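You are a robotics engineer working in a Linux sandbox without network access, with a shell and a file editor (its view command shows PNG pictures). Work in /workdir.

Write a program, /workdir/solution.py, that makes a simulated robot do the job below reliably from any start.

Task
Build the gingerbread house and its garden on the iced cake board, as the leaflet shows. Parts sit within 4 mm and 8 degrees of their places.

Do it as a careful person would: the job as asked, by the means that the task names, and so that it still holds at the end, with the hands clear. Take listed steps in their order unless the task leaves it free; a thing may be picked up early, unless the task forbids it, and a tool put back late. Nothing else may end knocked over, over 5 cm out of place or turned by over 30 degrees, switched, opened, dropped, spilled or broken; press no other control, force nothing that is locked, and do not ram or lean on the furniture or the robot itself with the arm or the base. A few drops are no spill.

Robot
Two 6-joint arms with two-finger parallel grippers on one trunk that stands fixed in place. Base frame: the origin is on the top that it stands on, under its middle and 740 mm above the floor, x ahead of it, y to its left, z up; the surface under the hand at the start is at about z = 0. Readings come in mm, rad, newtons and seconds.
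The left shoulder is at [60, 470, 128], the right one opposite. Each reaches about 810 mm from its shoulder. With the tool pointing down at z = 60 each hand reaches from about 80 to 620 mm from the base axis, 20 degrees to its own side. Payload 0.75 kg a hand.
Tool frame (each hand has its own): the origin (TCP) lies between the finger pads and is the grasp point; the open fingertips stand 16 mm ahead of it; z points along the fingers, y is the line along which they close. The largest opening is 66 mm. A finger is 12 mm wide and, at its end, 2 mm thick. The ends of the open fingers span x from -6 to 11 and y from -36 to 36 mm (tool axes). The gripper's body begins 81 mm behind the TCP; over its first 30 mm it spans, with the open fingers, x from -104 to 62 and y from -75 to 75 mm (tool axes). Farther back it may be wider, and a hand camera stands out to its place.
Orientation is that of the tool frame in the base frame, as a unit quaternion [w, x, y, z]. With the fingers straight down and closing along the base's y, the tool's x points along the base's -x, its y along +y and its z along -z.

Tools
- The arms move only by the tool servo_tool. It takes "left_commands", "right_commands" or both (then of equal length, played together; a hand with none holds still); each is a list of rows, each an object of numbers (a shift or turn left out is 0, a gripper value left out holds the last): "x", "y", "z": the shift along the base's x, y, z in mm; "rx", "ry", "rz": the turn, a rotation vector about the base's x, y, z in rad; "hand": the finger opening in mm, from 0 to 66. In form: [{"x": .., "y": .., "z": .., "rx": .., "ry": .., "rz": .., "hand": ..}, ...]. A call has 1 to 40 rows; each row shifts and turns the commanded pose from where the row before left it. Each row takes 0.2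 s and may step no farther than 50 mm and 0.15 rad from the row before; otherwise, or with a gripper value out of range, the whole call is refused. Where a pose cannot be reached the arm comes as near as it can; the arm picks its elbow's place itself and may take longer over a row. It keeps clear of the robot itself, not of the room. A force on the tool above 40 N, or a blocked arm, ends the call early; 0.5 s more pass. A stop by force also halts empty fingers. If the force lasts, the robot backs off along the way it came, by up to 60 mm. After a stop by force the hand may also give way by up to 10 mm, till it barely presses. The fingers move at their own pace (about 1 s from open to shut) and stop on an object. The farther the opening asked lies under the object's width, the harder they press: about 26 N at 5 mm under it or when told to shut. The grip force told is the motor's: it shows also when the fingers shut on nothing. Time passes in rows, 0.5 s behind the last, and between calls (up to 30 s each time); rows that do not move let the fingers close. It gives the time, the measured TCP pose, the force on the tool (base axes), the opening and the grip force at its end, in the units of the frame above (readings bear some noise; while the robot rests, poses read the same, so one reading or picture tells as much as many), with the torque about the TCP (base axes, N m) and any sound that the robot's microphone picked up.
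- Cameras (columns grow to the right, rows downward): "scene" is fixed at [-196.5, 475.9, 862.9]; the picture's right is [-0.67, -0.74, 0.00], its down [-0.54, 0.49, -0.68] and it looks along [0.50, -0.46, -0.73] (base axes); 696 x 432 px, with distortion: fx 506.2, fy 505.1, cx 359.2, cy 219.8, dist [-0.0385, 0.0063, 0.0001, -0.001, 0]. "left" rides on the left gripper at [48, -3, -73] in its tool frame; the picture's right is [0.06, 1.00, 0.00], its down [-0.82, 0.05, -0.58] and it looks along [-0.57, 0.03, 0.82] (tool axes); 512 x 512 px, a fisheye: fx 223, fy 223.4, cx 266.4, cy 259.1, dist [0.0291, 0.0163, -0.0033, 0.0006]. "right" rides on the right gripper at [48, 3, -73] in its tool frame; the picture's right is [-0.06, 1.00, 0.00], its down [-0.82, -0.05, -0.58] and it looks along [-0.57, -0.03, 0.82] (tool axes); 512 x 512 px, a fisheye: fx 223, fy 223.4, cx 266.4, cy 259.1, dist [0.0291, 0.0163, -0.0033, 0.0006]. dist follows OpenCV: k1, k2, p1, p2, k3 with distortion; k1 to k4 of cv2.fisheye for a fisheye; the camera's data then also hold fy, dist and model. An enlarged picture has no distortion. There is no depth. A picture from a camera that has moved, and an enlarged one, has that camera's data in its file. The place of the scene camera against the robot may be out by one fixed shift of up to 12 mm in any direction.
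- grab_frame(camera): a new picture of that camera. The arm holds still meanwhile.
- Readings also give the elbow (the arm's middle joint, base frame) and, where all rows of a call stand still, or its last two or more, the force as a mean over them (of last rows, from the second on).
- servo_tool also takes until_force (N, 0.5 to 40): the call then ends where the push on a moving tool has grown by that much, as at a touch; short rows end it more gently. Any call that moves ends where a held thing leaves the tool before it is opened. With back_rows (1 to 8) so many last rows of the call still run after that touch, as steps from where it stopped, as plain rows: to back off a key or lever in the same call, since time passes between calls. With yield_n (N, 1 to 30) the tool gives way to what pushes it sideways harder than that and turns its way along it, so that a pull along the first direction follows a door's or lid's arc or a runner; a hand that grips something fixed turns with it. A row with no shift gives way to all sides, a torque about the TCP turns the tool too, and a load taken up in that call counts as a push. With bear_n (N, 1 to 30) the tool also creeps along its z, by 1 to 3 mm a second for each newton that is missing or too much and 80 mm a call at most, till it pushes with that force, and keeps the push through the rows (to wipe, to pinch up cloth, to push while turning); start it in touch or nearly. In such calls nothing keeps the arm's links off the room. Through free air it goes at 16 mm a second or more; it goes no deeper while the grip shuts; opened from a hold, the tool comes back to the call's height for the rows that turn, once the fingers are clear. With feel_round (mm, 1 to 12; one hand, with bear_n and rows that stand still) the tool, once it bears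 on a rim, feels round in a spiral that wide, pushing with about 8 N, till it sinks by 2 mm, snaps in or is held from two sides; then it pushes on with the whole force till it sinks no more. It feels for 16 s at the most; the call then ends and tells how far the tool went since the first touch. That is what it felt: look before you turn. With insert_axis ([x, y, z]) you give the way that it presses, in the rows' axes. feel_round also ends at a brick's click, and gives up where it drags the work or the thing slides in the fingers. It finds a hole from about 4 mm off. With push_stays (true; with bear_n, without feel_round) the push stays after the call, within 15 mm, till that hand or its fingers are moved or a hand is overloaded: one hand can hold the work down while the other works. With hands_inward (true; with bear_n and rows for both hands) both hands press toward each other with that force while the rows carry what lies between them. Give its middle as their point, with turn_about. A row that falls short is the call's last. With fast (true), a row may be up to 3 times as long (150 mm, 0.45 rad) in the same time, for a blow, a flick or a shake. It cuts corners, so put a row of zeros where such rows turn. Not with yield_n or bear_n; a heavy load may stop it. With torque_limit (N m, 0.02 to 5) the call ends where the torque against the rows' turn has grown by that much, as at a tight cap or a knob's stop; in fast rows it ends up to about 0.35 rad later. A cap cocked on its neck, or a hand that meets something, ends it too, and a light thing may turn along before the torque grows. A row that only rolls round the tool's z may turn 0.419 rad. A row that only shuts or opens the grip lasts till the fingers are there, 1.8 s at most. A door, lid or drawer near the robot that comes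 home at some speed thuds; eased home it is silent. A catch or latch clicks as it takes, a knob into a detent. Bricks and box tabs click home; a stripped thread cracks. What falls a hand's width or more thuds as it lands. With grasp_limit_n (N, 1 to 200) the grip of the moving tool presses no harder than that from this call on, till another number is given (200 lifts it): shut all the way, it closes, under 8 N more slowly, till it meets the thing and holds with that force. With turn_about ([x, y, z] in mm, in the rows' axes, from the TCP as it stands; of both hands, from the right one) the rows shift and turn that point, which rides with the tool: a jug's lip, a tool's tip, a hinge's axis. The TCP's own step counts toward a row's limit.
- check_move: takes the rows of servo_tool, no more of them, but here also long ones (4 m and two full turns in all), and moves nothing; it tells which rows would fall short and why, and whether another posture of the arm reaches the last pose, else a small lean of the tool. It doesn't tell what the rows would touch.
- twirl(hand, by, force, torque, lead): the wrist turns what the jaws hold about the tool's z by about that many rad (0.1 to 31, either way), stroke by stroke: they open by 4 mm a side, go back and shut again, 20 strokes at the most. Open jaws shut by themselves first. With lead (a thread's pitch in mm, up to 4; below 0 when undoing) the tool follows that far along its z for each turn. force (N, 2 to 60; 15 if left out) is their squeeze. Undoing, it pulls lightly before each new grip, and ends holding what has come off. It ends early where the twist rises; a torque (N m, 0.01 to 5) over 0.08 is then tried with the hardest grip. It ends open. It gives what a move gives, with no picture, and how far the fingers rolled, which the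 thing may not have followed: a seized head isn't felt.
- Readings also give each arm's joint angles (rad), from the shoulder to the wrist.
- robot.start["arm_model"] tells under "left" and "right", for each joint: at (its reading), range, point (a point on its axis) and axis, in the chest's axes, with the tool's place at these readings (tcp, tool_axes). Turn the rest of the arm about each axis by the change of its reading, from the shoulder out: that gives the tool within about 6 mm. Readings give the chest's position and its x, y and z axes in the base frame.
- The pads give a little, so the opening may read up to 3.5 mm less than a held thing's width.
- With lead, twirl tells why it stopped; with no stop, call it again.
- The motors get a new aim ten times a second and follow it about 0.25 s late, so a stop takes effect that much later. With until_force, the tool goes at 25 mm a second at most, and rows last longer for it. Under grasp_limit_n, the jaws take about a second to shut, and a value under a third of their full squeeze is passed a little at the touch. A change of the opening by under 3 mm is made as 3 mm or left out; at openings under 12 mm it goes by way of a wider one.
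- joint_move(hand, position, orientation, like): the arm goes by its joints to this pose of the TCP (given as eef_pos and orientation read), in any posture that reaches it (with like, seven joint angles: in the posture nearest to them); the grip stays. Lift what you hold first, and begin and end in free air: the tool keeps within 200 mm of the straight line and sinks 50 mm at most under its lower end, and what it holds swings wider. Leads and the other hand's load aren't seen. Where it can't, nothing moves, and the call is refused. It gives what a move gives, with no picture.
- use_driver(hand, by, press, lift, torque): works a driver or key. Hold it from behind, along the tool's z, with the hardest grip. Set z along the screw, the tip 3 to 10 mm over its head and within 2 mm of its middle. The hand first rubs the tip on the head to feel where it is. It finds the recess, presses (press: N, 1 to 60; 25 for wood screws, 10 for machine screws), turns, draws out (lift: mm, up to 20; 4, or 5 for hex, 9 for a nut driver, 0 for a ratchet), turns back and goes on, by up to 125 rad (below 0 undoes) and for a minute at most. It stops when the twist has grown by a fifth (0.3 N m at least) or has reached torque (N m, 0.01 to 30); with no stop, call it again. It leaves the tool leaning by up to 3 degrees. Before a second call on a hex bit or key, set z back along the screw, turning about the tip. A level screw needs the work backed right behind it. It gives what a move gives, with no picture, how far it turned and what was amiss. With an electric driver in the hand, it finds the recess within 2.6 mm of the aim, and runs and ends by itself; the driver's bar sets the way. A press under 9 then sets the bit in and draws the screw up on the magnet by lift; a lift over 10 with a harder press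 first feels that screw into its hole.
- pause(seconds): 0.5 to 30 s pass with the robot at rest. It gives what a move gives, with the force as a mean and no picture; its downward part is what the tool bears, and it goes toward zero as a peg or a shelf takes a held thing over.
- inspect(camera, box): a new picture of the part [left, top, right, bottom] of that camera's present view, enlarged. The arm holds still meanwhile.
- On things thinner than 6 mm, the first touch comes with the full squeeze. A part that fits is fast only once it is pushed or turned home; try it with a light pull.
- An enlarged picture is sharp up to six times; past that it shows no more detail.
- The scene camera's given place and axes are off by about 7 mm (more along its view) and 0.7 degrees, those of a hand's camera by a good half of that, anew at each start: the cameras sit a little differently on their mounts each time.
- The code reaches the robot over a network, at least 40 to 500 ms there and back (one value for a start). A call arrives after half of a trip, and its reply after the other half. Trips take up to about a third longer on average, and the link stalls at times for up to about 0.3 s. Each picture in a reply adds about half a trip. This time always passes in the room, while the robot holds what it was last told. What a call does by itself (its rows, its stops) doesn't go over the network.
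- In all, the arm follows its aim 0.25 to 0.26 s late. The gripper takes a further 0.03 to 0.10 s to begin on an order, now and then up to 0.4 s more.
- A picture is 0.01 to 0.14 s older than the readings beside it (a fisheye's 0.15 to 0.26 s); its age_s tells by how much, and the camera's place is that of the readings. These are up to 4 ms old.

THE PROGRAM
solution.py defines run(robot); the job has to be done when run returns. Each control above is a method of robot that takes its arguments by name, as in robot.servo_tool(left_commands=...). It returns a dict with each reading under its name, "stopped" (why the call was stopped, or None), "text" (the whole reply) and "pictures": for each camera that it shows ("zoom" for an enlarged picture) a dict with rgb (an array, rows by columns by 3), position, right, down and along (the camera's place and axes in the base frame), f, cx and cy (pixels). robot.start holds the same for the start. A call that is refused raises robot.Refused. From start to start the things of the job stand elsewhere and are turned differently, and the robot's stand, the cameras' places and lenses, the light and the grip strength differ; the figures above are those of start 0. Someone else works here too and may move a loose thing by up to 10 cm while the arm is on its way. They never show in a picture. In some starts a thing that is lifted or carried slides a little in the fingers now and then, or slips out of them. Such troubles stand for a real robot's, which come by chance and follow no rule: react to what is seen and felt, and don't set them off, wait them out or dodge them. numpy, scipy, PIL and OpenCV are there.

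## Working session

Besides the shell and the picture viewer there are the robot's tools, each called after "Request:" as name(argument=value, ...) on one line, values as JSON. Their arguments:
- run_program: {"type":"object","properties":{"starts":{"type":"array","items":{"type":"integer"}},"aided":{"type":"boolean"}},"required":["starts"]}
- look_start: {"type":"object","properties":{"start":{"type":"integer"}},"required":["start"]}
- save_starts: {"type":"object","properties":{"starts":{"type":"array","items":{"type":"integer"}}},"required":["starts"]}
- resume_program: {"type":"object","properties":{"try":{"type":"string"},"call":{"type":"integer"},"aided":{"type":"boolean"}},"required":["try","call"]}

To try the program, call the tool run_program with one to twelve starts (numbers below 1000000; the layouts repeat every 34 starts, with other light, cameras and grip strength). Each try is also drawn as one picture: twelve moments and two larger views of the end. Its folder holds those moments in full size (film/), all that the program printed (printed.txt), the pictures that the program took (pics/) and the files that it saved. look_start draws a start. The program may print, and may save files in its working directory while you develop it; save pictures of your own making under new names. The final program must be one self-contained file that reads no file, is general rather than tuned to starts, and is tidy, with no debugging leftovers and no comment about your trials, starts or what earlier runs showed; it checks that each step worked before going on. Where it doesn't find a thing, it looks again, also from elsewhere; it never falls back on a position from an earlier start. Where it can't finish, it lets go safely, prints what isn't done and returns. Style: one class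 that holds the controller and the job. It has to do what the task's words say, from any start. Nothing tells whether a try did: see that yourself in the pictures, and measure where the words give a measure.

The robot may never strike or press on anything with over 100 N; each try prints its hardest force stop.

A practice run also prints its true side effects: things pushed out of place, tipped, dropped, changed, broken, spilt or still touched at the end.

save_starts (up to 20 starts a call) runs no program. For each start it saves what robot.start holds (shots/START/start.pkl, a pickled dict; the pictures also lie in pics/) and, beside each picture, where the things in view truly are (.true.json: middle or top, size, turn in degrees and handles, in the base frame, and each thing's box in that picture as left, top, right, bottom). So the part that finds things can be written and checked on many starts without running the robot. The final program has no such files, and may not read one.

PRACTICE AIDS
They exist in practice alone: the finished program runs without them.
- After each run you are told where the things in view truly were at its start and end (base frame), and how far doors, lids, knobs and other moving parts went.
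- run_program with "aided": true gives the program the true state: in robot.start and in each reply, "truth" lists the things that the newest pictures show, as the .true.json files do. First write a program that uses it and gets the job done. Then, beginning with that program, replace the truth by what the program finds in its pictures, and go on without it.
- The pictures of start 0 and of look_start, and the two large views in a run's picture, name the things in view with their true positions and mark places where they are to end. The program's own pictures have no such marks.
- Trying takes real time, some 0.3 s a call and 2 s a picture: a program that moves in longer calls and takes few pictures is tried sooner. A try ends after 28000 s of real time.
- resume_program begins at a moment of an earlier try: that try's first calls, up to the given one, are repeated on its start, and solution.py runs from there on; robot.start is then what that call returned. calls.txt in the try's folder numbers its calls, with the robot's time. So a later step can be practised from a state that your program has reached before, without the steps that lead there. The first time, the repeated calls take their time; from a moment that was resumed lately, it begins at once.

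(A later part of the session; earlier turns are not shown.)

View /workdir/tmp/m.png

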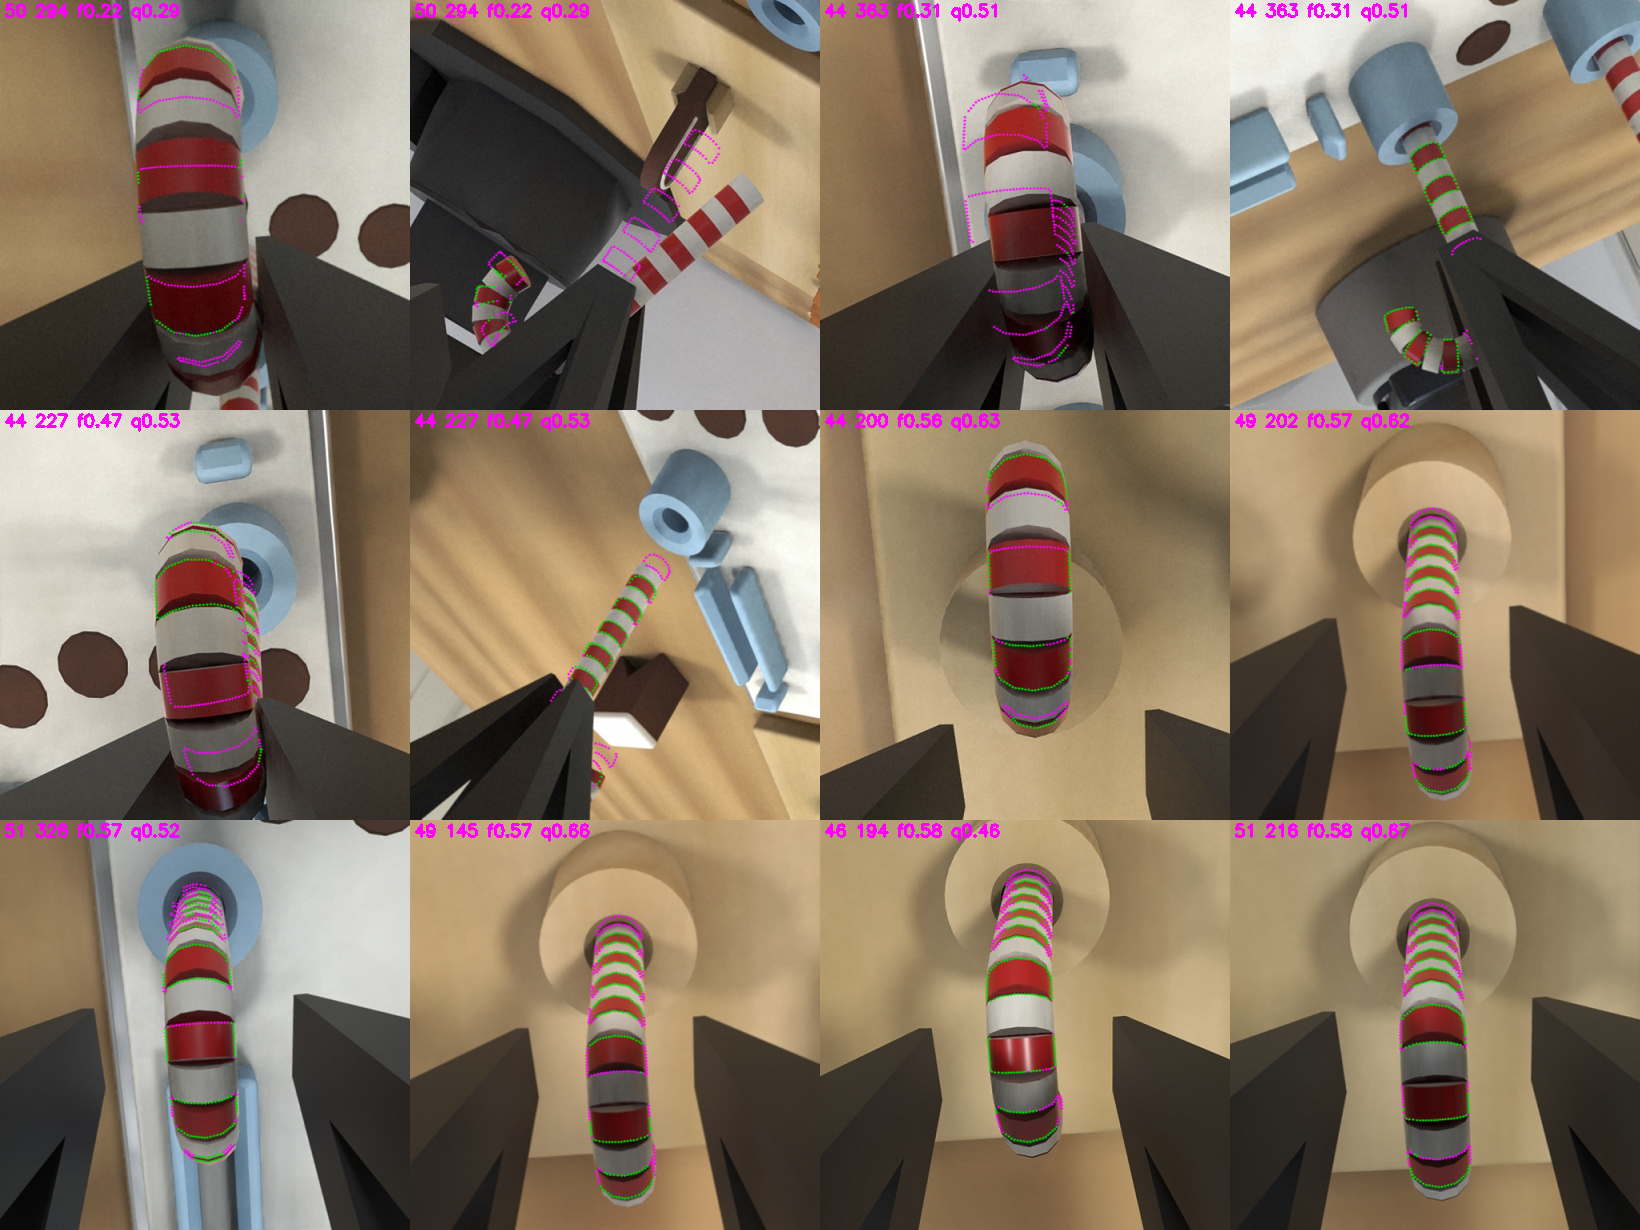

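```bash
cd /workdir && ls && wc -l src/*.py dev/*.py
```

```text
dev
pics
runs
shots
solution.py
src
start0
tmp
    70 src/arm.py
   174 src/find.py
   231 src/geo.py
   805 src/job.py
   175 src/kit.py
   263 src/plan.py
   195 src/vision.py
   181 src/world.py
    28 dev/bench.py
    26 dev/boardfit.py
    25 dev/boardfit2.py
     9 dev/boardtest.py
    40 dev/cam.py
    83 dev/devjob.py
    66 dev/dv.py
    43 dev/ekf1.py
    37 dev/exp_fine.py
    30 dev/exp_fric.py
    26 dev/exp_two.py
    38 dev/explib.py
    35 dev/explib2.py
    53 dev/fake.py
    10 dev/findtest.py
    11 dev/fine1.py
    22 dev/fingerfit.py
    17 dev/fits.py
    16 dev/fric1.py
    18 dev/fric2.py
    28 dev/kin0.py
    31 dev/kin1.py
    31 dev/kin2.py
    35 dev/kin3.py
     6 dev/kin4.py
    54 dev/kitfit.py
    32 dev/kitp.py
    34 dev/lag3.py
    17 dev/lags.py
     9 dev/lags2.py
    11 dev/logwrap.py
    10 dev/main1.py
    15 dev/main2.py
    10 dev/masks.py
    11 dev/noway.py
     8 dev/pic.py
    40 dev/plantest.py
    12 dev/plot.py
     8 dev/reads.py
    25 dev/rect.py
    50 dev/replay.py
    15 dev/resurvey.py
    32 dev/snap.py
    19 dev/st.py
     7 dev/sub.py
     7 dev/sv.py
    14 dev/t.py
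     9 dev/truthlog.py
   247 dev/vision_old.py
  3554 total
```

```bash
cd /workdir && cat src/geo.py src/vision.py src/arm.py
```

```text
import numpy as np
import cv2
from types import SimpleNamespace as Record
from scipy.linalg import block_diag
from scipy.sparse.csgraph import dijkstra
from scipy.spatial import ConvexHull
from scipy.spatial.distance import cdist
from scipy.spatial.transform import Rotation


# ---------------------------------------------------------------- poses

def unit(v):
    v = np.asarray(v, float)
    return v / np.maximum(np.linalg.norm(v, axis=-1, keepdims=True), 1e-12)


def turn(vector):
    """Rotation matrix of a rotation vector."""
    return cv2.Rodrigues(np.asarray(vector, float).reshape(3, 1))[0]


def turn_vector(matrix):
    return Rotation.from_matrix(matrix[:3, :3]).as_rotvec()


def pose(x=0.0, y=0.0, z=0.0, yaw=0.0, pitch=0.0, roll=0.0):
    """A shift in mm and turns in degrees about z, then the new y, then the new x."""
    T = np.eye(4)
    T[:3, :3] = Rotation.from_euler('ZYX', [yaw, pitch, roll], degrees=True).as_matrix()
    T[:3, 3] = x, y, z
    return T


def frame(position, axes):
    T = np.eye(4)
    T[:3, :3], T[:3, 3] = axes, position
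    return T


def inverse(T):
    return frame(-T[:3, :3].T @ T[:3, 3], T[:3, :3].T)


def carry(T, points):
    return np.asarray(points, float) @ T[:3, :3].T + T[:3, 3]


def nudged(T, step):
    """T shifted by step[:3] and turned about its origin by step[3:], both in the outer axes."""
    return frame(T[:3, 3] + step[:3], turn(step[3:]) @ T[:3, :3])


def gap(A, B):
    """The step that nudges A to B."""
    return np.r_[B[:3, 3] - A[:3, 3], turn_vector(B[:3, :3] @ A[:3, :3].T)]


def heading(T):
    return np.degrees(np.arctan2(T[1, 0], T[0, 0]))


def spread(*values):
    """Standard deviations of a pose: three in mm and three in degrees (or one of each)."""
    values = np.repeat(values, 6 // len(values)).astype(float)
    return np.r_[values[:3], np.radians(values[3:])]


# ---------------------------------------------------------------- solids

def solid(*groups):
    """A rigid body from groups of (colour, list of point sets); each point set spans a convex piece."""
    pieces, edges = [], []
    for colour, clouds in groups:
        for cloud in clouds:
            cloud = np.asarray(cloud, float)
            hull = ConvexHull(cloud)
            planes = hull.equations[np.unique(hull.equations.round(4) + 0.0, axis=0, return_index=True)[1]]
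            middle = (cloud.min(0) + cloud.max(0)) / 2
            for face, corners in enumerate(hull.simplices):
                for k, other in enumerate(hull.neighbors[face]):
                    a, b = hull.equations[face, :3], hull.equations[other, :3]
                    if other > face and a @ b < 0.9999:
                        edges.append((*cloud[np.delete(corners, k)], a, b, [len(pieces)] * 3))
            pieces.append((planes, middle, np.linalg.norm(cloud - middle, axis=1).max(), colour, cloud))
    planes = np.tile([0.0, 0.0, 0.0, -1.0], (len(pieces), max(len(p[0]) for p in pieces), 1))
    for k, piece in enumerate(pieces):
        planes[k, :len(piece[0])] = piece[0]
    edges = np.array(edges)
    dots = [np.linspace(a, b, int(min(np.linalg.norm(b - a) / 4, 40)) + 2) for a, b in edges[:, :2]]
    clouds = [p[4] for p in pieces]
    lows, highs = np.array([c.min(0) for c in clouds]), np.array([c.max(0) for c in clouds])
    return Record(planes=planes, middles=np.array([p[1] for p in pieces]), radii=np.array([p[2] for p in pieces]),
                  colours=np.array([p[3] for p in pieces]), clouds=clouds, corners=np.vstack(clouds),
                  edges=edges[:, :4], owners=edges[:, 4, 0].astype(int), lows=lows, highs=highs,
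                  dots=np.unique(np.vstack(dots).round(1), axis=0), middle=(lows.min(0) + highs.max(0)) / 2,
                  half=(highs.max(0) - lows.min(0)) / 2)


def squashed(body, share, axis, point):
    """A body that is pressed to a share of its size along an axis, about a point."""
    return solid(*[(colour, [cloud - (1 - share) * np.outer((cloud - point) @ axis, axis)])
                   for colour, cloud in zip(body.colours, body.clouds)])


def placed(body, T):
    return Record(body=body, T=T)


def plate(outline, thickness, y=0.0):
    """A convex outline in x and z, made thick along y."""
    return np.array([(x, y + side * thickness / 2, z) for x, z in outline for side in (-1, 1)], float)


def block(xs, ys, zs):
    return np.array([(x, y, z) for x in xs for y in ys for z in zs], float)


def lathe(rings, x=0.0, y=0.0, sides=20):
    """A round piece about the z axis from (radius, height) pairs."""
    angles = np.arange(sides) * 2 * np.pi / sides
    return np.array([(x + r * np.cos(a), y + r * np.sin(a), z) for r, z in rings for a in angles])


def mirrored(clouds):
    return [np.asarray(cloud, float) * [side, 1, 1] for cloud in clouds for side in (1, -1)]


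def cast(body, T, origin, rays):
    """Distance along each unit ray to the body at pose T (inf where it misses), and the piece that it meets."""
    start, rays = (origin - T[:3, 3]) @ T[:3, :3], rays @ T[:3, :3]
    offsets = body.middles - start
    along = rays @ offsets.T
    ray, piece = np.nonzero(((offsets ** 2).sum(1) - along ** 2 < body.radii ** 2) & (along > -body.radii))
    depth, met = np.full(len(rays), np.inf), np.zeros(len(rays), int)
    if len(ray):
        height = (body.planes[:, :, :3] @ start + body.planes[:, :, 3])[piece]
        rate = np.einsum('npk,nk->np', body.planes[piece, :, :3], rays[ray])
        rate[rate == 0] = 1e-12
        crossing = -height / rate
        enter = np.where(rate < 0, crossing, 0.0).max(1).clip(0)
        hit = np.nonzero(enter < np.where(rate > 0, crossing, np.inf).min(1))[0]
        hit = hit[np.argsort(-enter[hit])]
        depth[ray[hit]], met[ray[hit]] = enter[hit], piece[hit]
    return depth, met


def distances(body, points, limit):
    """About how far points in the body's frame lie outside of it, up to limit; below zero within it."""
    result = np.full(len(points), float(limit))
    near = np.nonzero((np.abs(points - body.middle) < body.half + limit).all(1))[0]
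    boxes = np.maximum(body.lows - points[near, None], points[near, None] - body.highs).max(-1)
    point, piece = np.nonzero(boxes < limit)
    heights = np.einsum('npk,nk->np', body.planes[piece, :, :3], points[near[point]]) + body.planes[piece, :, 3]
    np.minimum.at(result, near[point], np.maximum(heights.max(1), boxes[point, piece]))
    return result


def clearance(group, others, limit=12.0, floor=0.0):
    """The least distance between two groups of things, up to limit; the search ends below floor."""
    for a in group:
        back = inverse(a.T)
        for b in others:
            T = back @ b.T
            apart, spans = carry(T, b.body.middle) - a.body.middle, np.abs(T[:3, :3])
            if (np.abs(apart) < a.body.half + spans @ b.body.half + limit).all() and \
                    (np.abs(apart @ T[:3, :3]) < b.body.half + a.body.half @ spans + limit).all():
                limit = distances(a.body, carry(T, b.body.dots), limit).min()
                if limit >= floor:
                    limit = distances(b.body, carry(inverse(T), a.body.dots), limit).min()
                if limit < floor:
                    return limit
    return limit


def rim(body, T, eye, step):
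    """Points on the outlines of the body's pieces as seen from eye; step is their spacing as an angle.

    Gives the points, the outward directions (both in the body's frame) and their pieces."""
    eye = (eye - T[:3, 3]) @ T[:3, :3]
    a, b, first, second = body.edges.transpose(1, 0, 2)
    sight = unit((a + b) / 2 - eye)
    on = np.nonzero((first * sight).sum(1) * (second * sight).sum(1) < 0)[0]
    size = np.linalg.norm(np.cross(unit(a[on] - eye), unit(b[on] - eye)), axis=1) / step
    counts = np.floor(size + (on * 0.618) % 1).astype(int)
    edge = np.repeat(on, counts)
    share = (np.arange(len(edge)) - np.repeat(np.cumsum(counts) - counts, counts) + 0.5) / np.repeat(counts, counts)
    points = a[edge] + share[:, None] * (b - a)[edge]
    out = unit(np.cross((b - a)[edge], points - eye))
    out *= np.sign((out * (first + second)[edge]).sum(1))[:, None]
    return points, out, body.owners[edge]


# ---------------------------------------------------------------- cameras

def project(view, points):
    """Pixels of points that are given in the camera's frame."""
    x, y, z = np.moveaxis(points, -1, 0)
    k = view.dist
    if view.model == 'fisheye':
        r = np.maximum(np.hypot(x, y), 1e-9)
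        t = np.arctan2(r, z)
        t2 = np.minimum(t * t, 2.5)
        scale = t * (1 + t2 * (k[0] + t2 * (k[1] + t2 * (k[2] + t2 * k[3])))) / r
        x, y = x * scale, y * scale
    else:
        z = np.maximum(z, 1e-3)
        x, y = x / z, y / z
        if view.model == 'radial':
            r2 = np.minimum(x * x + y * y, 2.0)
            scale = 1 + r2 * (k[0] + r2 * (k[1] + r2 * k[4]))
            x, y = (x * scale + 2 * k[2] * x * y + k[3] * (r2 + 2 * x * x),
                    y * scale + 2 * k[3] * x * y + k[2] * (r2 + 2 * y * y))
    return np.stack([view.f * x + view.cx, view.fy * y + view.cy], -1)


def unproject(view, pixels):
    """Unit rays of pixels, in the camera's frame."""
    pixels = np.asarray(pixels, float).reshape(-1, 1, 2)
    K = np.array([[view.f, 0, view.cx], [0, view.fy, view.cy], [0, 0, 1]])
    undo = cv2.fisheye.undistortPoints if view.model == 'fisheye' else cv2.undistortPoints
    return unit(np.c_[undo(pixels, K, view.dist)[:, 0], np.ones(len(pixels))])


def sample(image, pixels):
    """The image's values at pixels, interpolated; NaN outside of it."""
    flat = np.clip(pixels, -9, 9999).reshape(-1, 2).astype(np.float32)
    count = len(flat)
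    flat = np.vstack([flat, np.zeros((1024 - count % 1024, 2), np.float32)]).reshape(-1, 1024, 2)
    values = cv2.remap(image, flat, None, cv2.INTER_LINEAR, borderMode=cv2.BORDER_CONSTANT, borderValue=(np.nan,) * 4)
    return values.reshape((-1,) + image.shape[2:])[:count].reshape(pixels.shape[:-1] + image.shape[2:])
from geo import *

# ---------------------------------------------------------------- pictures

BLUE, WHITE, GINGER, COCOA, GREEN, RED, YELLOW, STRIPED, BLACK, WOOD, OTHER = range(11)


def as_view(picture, tint=(1.0, 1.0, 1.0)):
    """A picture with its camera's lens and its pose as it was read, with the colour cast taken out."""
    axes = np.stack([picture['right'], picture['down'], picture['along']], 1)
    u, _, v = np.linalg.svd(axes)
    model = picture.get('model', 'pinhole')
    return Record(raw=np.asarray(picture['rgb']), rgb=np.asarray(picture['rgb'], np.float32) / np.float32(tint),
                  read=frame(picture['position'], u @ v), model=model, f=float(picture['f']),
                  fy=float(picture.get('fy', picture['f'])), cx=picture['cx'] - 0.5, cy=picture['cy'] - 0.5,
                  dist=np.array(picture.get('dist', [0.0] * 5), float), masks={})


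def white_of(pixels):
    """The colour cast and brightness of a camera, from pixels of which the bright grey ones show white things."""
    pixels = np.asarray(pixels, float).reshape(-1, 3)
    pale = pixels[(pixels.min(1) > 90) & (pixels.max(1) < 1.3 * pixels.min(1))]
    unclipped = pale[pale.max(1) < 252]
    if len(unclipped) < 20:
        return np.ones(3)
    cast_of_light = np.median(unclipped / unclipped[:, 1:2], axis=0)
    return cast_of_light * np.percentile(pale[:, 1], 70) / 215


def ramp(values, low, high):
    return np.clip((values - low) / (high - low), 0, 1)


def likeness(view, colour):
    """How much each pixel looks like one of the kit's colours, from 0 to 1."""
    if colour not in view.masks:
        r, g, b = np.moveaxis(cv2.GaussianBlur(view.rgb, (0, 0), 0.8) + 6, -1, 0)
        warm, deep, top = np.log(r / g), np.log(g / b), np.maximum(r, g)
        view.masks[colour] = {
            BLUE: lambda: ramp(-warm - deep, 0.09, 0.22) * ramp(b, 35, 50),
            WHITE: lambda: ramp(np.abs(warm + deep), 0.36, 0.2) * ramp(np.abs(warm), 0.2, 0.1) * ramp(g, 70, 100),
            GINGER: lambda: ramp(warm, 0.33, 0.48) * ramp(deep, 0.05, 0.2),
            COCOA: lambda: ramp(warm, 0.14, 0.28) * ramp(top, 150, 115) * ramp(warm - deep, -0.08, 0.06),
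            GREEN: lambda: ramp(-warm, 0.03, 0.2) * ramp(deep, 0.1, 0.25),
            RED: lambda: ramp(warm - 1.5 * deep.clip(0), 0.18, 0.42) * ramp(r, 30, 45),
            YELLOW: lambda: ramp(deep - warm, 0.33, 0.6) * ramp(np.abs(warm - 0.25), 0.25, 0.15),
            STRIPED: lambda: ramp(deep, 0.24, 0.12) * ramp(top, 50, 70),
            BLACK: lambda: ramp(top, 85, 60) * ramp(np.abs(warm), 0.22, 0.14) * ramp(np.abs(deep), 0.3, 0.2),
            WOOD: lambda: ramp(deep, 0.12, 0.24) * ramp(warm, -0.05, 0.03) * ramp(warm, 0.45, 0.33),
        }[colour]().astype(np.float32)
    return view.masks[colour]


def first_met(things, origin, rays):
    """Depth, colour and thing's number of what each ray meets first."""
    depth, colour, which = np.full(len(rays), np.inf), np.full(len(rays), OTHER), np.full(len(rays), -1)
    for k, thing in enumerate(things):
        d, piece = cast(thing.body, thing.T, origin, rays)
        nearer = d < depth
        depth[nearer], colour[nearer], which[nearer] = d[nearer], thing.body.colours[piece[nearer]], k
    return depth, colour, which


def white_in(view, thing, things):
    """The camera's white, from the pixels that show a thing's white pieces."""
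    pixels = block(np.arange(40, 470, 4), np.arange(40, 470, 4), [0])[:, :2]
    _, colour, which = first_met(things, view.T[:3, 3], unproject(view, pixels) @ view.T[:3, :3].T)
    own = (colour == WHITE) & np.array([each is thing for each in things])[which]
    return white_of(view.raw[pixels[own, 1].astype(int), pixels[own, 0].astype(int)])


def outline(view, thing, things, spacing=4.0, margin=2.5):
    """Points on the visible outline of a thing, with their outward directions and the colours on both sides."""
    eye = view.T[:3, 3]
    points, out, piece = rim(thing.body, thing.T, eye, spacing / view.f)
    world = carry(thing.T, points)
    local = carry(inverse(view.T), world)
    pixels = project(view, local)
    reach = np.linalg.norm(local, axis=1)
    height, width = view.rgb.shape[:2]
    keep = (local[:, 2] > 0.4 * reach) & (pixels > 3).all(1) & (pixels < [width - 4, height - 4]).all(1)
    points, out, piece, world, reach = points[keep], out[keep], piece[keep], world[keep], reach[keep]
    aside = out @ thing.T[:3, :3].T * (reach / view.f)[:, None]
    rays = unit(np.vstack([world, world - margin * aside, world + 0.3 * aside, world + margin * aside]) - eye)
    depth, colour, which = (a.reshape(4, -1) for a in first_met(things, eye, rays))
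    own = thing.body.colours[piece]
    keep = (depth[0] > reach - 0.6) & (colour[1] == own) & (colour[2] == colour[3])
    keep &= depth[2:].min(0) > reach * (1 - 3 * margin / view.f) - 2
    keep &= (colour[2] != own) | (depth[2] > reach + 6)
    flip = (own == OTHER) & (colour[2] == RED) & (depth[2] < reach + 6)
    keep &= (own != OTHER) | flip
    return Record(view=view, thing=thing, points=points[keep], out=np.where(flip[:, None], -out, out)[keep],
                  inside=np.where(flip, RED, own)[keep], outside=np.where(flip, OTHER, colour[2])[keep])


def in_picture(line):
    """Pixels and outward normals of an outline's points."""
    view = line.view
    T = inverse(view.T) @ line.thing.T
    local = carry(T, line.points)
    pixels = project(view, local)
    along = project(view, local + 0.1 * unit(np.cross(local, line.out @ T[:3, :3].T))) - pixels
    normals = unit(along[:, ::-1] * [1, -1])
    outward = project(view, local + 0.1 * line.out @ T[:3, :3].T) - pixels
    return pixels, normals * np.sign((normals * outward).sum(1))[:, None]


def find_edges(line, reach):
    """Looks along each outline point's normal, up to reach pixels, for the edge of its colour."""
    view, half = line.view, 3
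    pixels, normals = in_picture(line)
    count = len(pixels)
    steps = np.arange(-reach - 2 * half, reach + 2 * half + 1)
    path = pixels[:, None] + steps[:, None] * normals[:, None]
    across = 1.2 * (normals[:, ::-1] * [1, -1])[:, None]
    rgb = sum(sample(view.rgb, path + k * across) for k in (-1, 0, 1)) / 3
    like = np.zeros(path.shape[:2], np.float32)
    for colour in np.unique(line.inside):
        like[line.inside == colour] = sample(likeness(view, colour), path[line.inside == colour])
    dark = sample(likeness(view, BLACK), path)

    def sides(values):
        inner = sum(values[:, half - k:values.shape[1] - half - k] for k in range(1, half + 1)) / half
        return inner, sum(values[:, half + k:values.shape[1] - half + k] for k in range(1, half + 1)) / half

    inner, outer = sides(like)
    mix = rgb - 0.6 * rgb.mean(-1, keepdims=True)
    before, after = sides(mix)
    contrast = np.linalg.norm(before - after, axis=-1)
    step = np.minimum(inner, outer) * ramp(contrast, 2, 14)
    score = np.where((line.inside == line.outside)[:, None], step, inner - outer)
    score = np.where(((line.inside == WHITE) & (line.outside == OTHER))[:, None], np.maximum(score, 0.7 * step), score)
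    score = np.nan_to_num(score * np.where((line.outside == BLACK)[:, None], 1, 1 - sides(dark)[1]))[:, half:-half]
    offsets = steps[2 * half:-2 * half]
    best = np.argmax(score * np.exp(-0.5 * (offsets / (reach + 1.0)) ** 2), axis=1)
    rows = np.arange(count)
    way = unit((before - after)[rows, best + half])
    slope = np.nan_to_num(-np.gradient((mix * way[:, None]).sum(-1), axis=1)).clip(0)
    slope = cv2.GaussianBlur(slope, (5, 1), 0.9) if count else slope
    near = best[:, None] + 2 * half + np.arange(-2, 3)
    peak = near[rows, np.argmax(slope[rows[:, None], near], axis=1)]
    left, middle, right = (slope[rows, peak + k] for k in (-1, 0, 1))
    bend = 2 * middle - left - right
    line.found = (score[rows, best] > 0.35) & (middle >= left) & (middle >= right) & (bend > 1e-3)
    line.offsets = steps[peak] + 0.5 * (right - left) / np.maximum(bend, 1e-3)
    line.targets, line.normals = pixels + line.offsets[:, None] * normals, normals
    return line


def pixel_rates(view, world):
    """How the pixels of points move as the points move along the outer axes."""
    local = carry(inverse(view.T), world)
    return np.stack([project(view, local + 0.05 * axis) - project(view, local - 0.05 * axis)
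                     for axis in view.T[:3, :3]], -1) / 0.1


def stencil(view, thing, things, widths=(2, 5, 9), limit=400):
    """Points just within and just around a thing's outline, with the colour that they have or lack."""
    line = outline(view, thing, things, spacing=3.0)
    keep = line.inside != line.outside
    eye, world = view.T[:3, 3], carry(thing.T, line.points[keep])
    aside = line.out[keep] @ thing.T[:3, :3].T * np.linalg.norm(world - eye, axis=1)[:, None] / view.f
    steps = np.r_[widths, np.negative(widths)]
    points = (world + steps[:, None, None] * aside).reshape(-1, 3)
    colours, within = np.tile(line.inside[keep], len(steps)), np.repeat(steps < 0, len(world))
    met = first_met(things, eye, unit(points - eye))[1]
    chosen = np.nonzero((met == colours) == within)[0]
    chosen = np.random.default_rng(0).permutation(chosen)[:limit]
    within = within[chosen]
    weights = np.where(within, 1 / max(within.sum(), 8), -1 / max((~within).sum(), 8))
    return Record(view=view, points=points[chosen], colours=colours[chosen], weights=weights)


def agreement(marks, moved=None):
    """How well a stencil fits its picture, up to 1; moved holds its points for many poses."""
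    pixels = project(marks.view, carry(inverse(marks.view.T), marks.points if moved is None else moved))
    total = np.zeros(pixels.shape[:-2])
    for colour in np.unique(marks.colours):
        own = marks.colours == colour
        total += np.nan_to_num(sample(likeness(marks.view, colour), pixels[..., own, :])) @ marks.weights[own]
    return total


def lead(view, thing, T, things):
    """Of the pixels that tell a thing at T from one where it is believed: how many more speak for T, and their count."""
    pixels = block(np.arange(4, 508, 3), np.arange(4, 508, 3), [0])[:, :2]
    rays, eye = unproject(view, pixels) @ view.T[:3, :3].T, view.T[:3, 3]
    here, there = (np.isfinite(cast(thing.body, each, eye, rays)[0]) for each in (thing.T, T))
    pixels, rays = pixels[here | there].astype(int), rays[here | there]
    here, there = (first_met([each] + [other for other in things if other is not thing], eye, rays)[1]
                   for each in (thing, placed(thing.body, T)))
    colour = thing.body.colours[0]
    tells = (here == colour) != (there == colour)
    votes = np.where(there == colour, 1, -1) * (2 * likeness(view, colour)[pixels[:, 1], pixels[:, 0]] - 1)
    return votes[tells].sum(), tells.sum()
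from geo import *

# ---------------------------------------------------------------- the arms

SIDE = {'left': -1, 'right': 1}
UPPER_ARM, FOREARM, HAND = (59.55, 300.0), 300.0, 200.0
TOOL_AXES = np.array([[0.0, 0, 1], [0, 1, 0], [-1, 0, 0]])
DOWN = pose(pitch=180)
JOINT_LOW, JOINT_HIGH = np.array([[-30, -50, 30, -150, 12, -170], [110, 66, 150, 150, 121, 170]])


def links(hand, q):
    """The frames of the six joints and of the tool at the joint angles q."""
    s, (waist, shoulder, elbow, twist, wrist, roll) = SIDE[hand], q
    steps = [((60, -470 * s, 128), (0, 0, s * waist)), ((0, 0, 0), (0, shoulder, 0)),
             ((UPPER_ARM[0], 0, UPPER_ARM[1]), (0, elbow - np.pi / 2, 0)), ((FOREARM, 0, 0), (s * twist, 0, 0)),
             ((0, 0, 0), (0, wrist, 0)), ((0, 0, 0), (s * roll, 0, 0))]
    frames = [np.eye(4)]
    for shift, vector in steps:
        frames.append(frames[-1] @ frame(shift, turn(vector)))
    return frames[1:] + [frames[-1] @ frame((HAND, 0, 0), TOOL_AXES)]


def forward(hand, q):
    return links(hand, q)[-1]


def jacobian(hand, q):
    """How the tool shifts and turns with each joint."""
    frames, s = links(hand, q), SIDE[hand]
    axes = np.array([sign * T[:3, k] for T, k, sign in zip(frames, (2, 1, 1, 0, 1, 0), (s, 1, 1, s, 1, s))])
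    return np.c_[np.cross(axes, frames[-1][:3, 3] - np.array([T[:3, 3] for T in frames[:6]])), axes].T


def backward(hand, T):
    """The joint angles, elbow up, that give the tool's poses T; beyond its reach the arm is stretched out."""
    s, upper = SIDE[hand], np.hypot(*UPPER_ARM)
    x, y, z = np.moveaxis(T[..., :3, 3] - HAND * T[..., :3, 2] - [60, -470 * s, 128], -1, 0)
    span, lean = np.sqrt(x * x + y * y + z * z), np.arctan2(*UPPER_ARM)
    at_shoulder = np.arccos(np.clip((upper ** 2 + span ** 2 - FOREARM ** 2) / (2 * upper * span), -1, 1))
    bend = np.arccos(np.clip((span ** 2 - upper ** 2 - FOREARM ** 2) / (2 * upper * FOREARM), -1, 1))
    waist, shoulder, elbow = np.arctan2(y, x), np.arctan2(np.hypot(x, y), z) - at_shoulder - lean, bend + lean
    forearm = Rotation.from_euler('ZY', np.stack([waist, shoulder + elbow - np.pi / 2], -1).reshape(-1, 2))
    M = forearm.inv().as_matrix().reshape(T.shape[:-2] + (3, 3)) @ T[..., :3, :3] @ TOOL_AXES.T
    return np.stack([s * waist, shoulder, elbow, s * np.arctan2(M[..., 1, 0], -M[..., 2, 0]),
                     np.arccos(np.clip(M[..., 0, 0], -1, 1)), s * np.arctan2(M[..., 0, 1], M[..., 0, 2])], -1)


def leeway(q):
    """How many degrees postures keep from the joints' limits, and from swinging the elbow out beyond the table."""
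    waist, shoulder = q[..., 0], q[..., 1]
    room = 90 + (300 * np.sin(shoulder) - 25) * np.sin(waist) - 40 * np.abs(np.cos(waist))
    degrees = np.degrees(q)
    return np.minimum(np.minimum(degrees - JOINT_LOW, JOINT_HIGH - degrees).min(-1), room / 4)


def loads(hand, q):
    """About how hard gravity turns each joint, in N m."""
    frames, s = links(hand, q), SIDE[hand]
    masses = np.array([0.8, 0.4, 0.45, 0.12, 0.65])
    centres = np.array([carry(frames[k], p) for k, p in (
        (1, (20, 0, 210)), (2, (100, 0, 0)), (3, (250, 0, 0)), (4, (45, 0, 10)), (6, (-15, 0, -100)))])
    axes = [sign * T[:3, k] for T, k, sign in zip(frames, (2, 1, 1, 0, 1, 0), (s, 1, 1, s, 1, s))]
    return np.array([axes[j] @ np.cross(masses[max(j - 1, 0):] @ (centres[max(j - 1, 0):] - frames[j][:3, 3]),
                                        (0, 0, -9.81e-3)) for j in range(6)])


def error_shares(hand, q):
    """How the joints' true angles differ from their readings: by fixed offsets, and by giving under load."""
    return np.c_[np.eye(6), np.diag(loads(hand, q) - [0, 7, 5, 0, 0, 0])[:, 1:5]]
```

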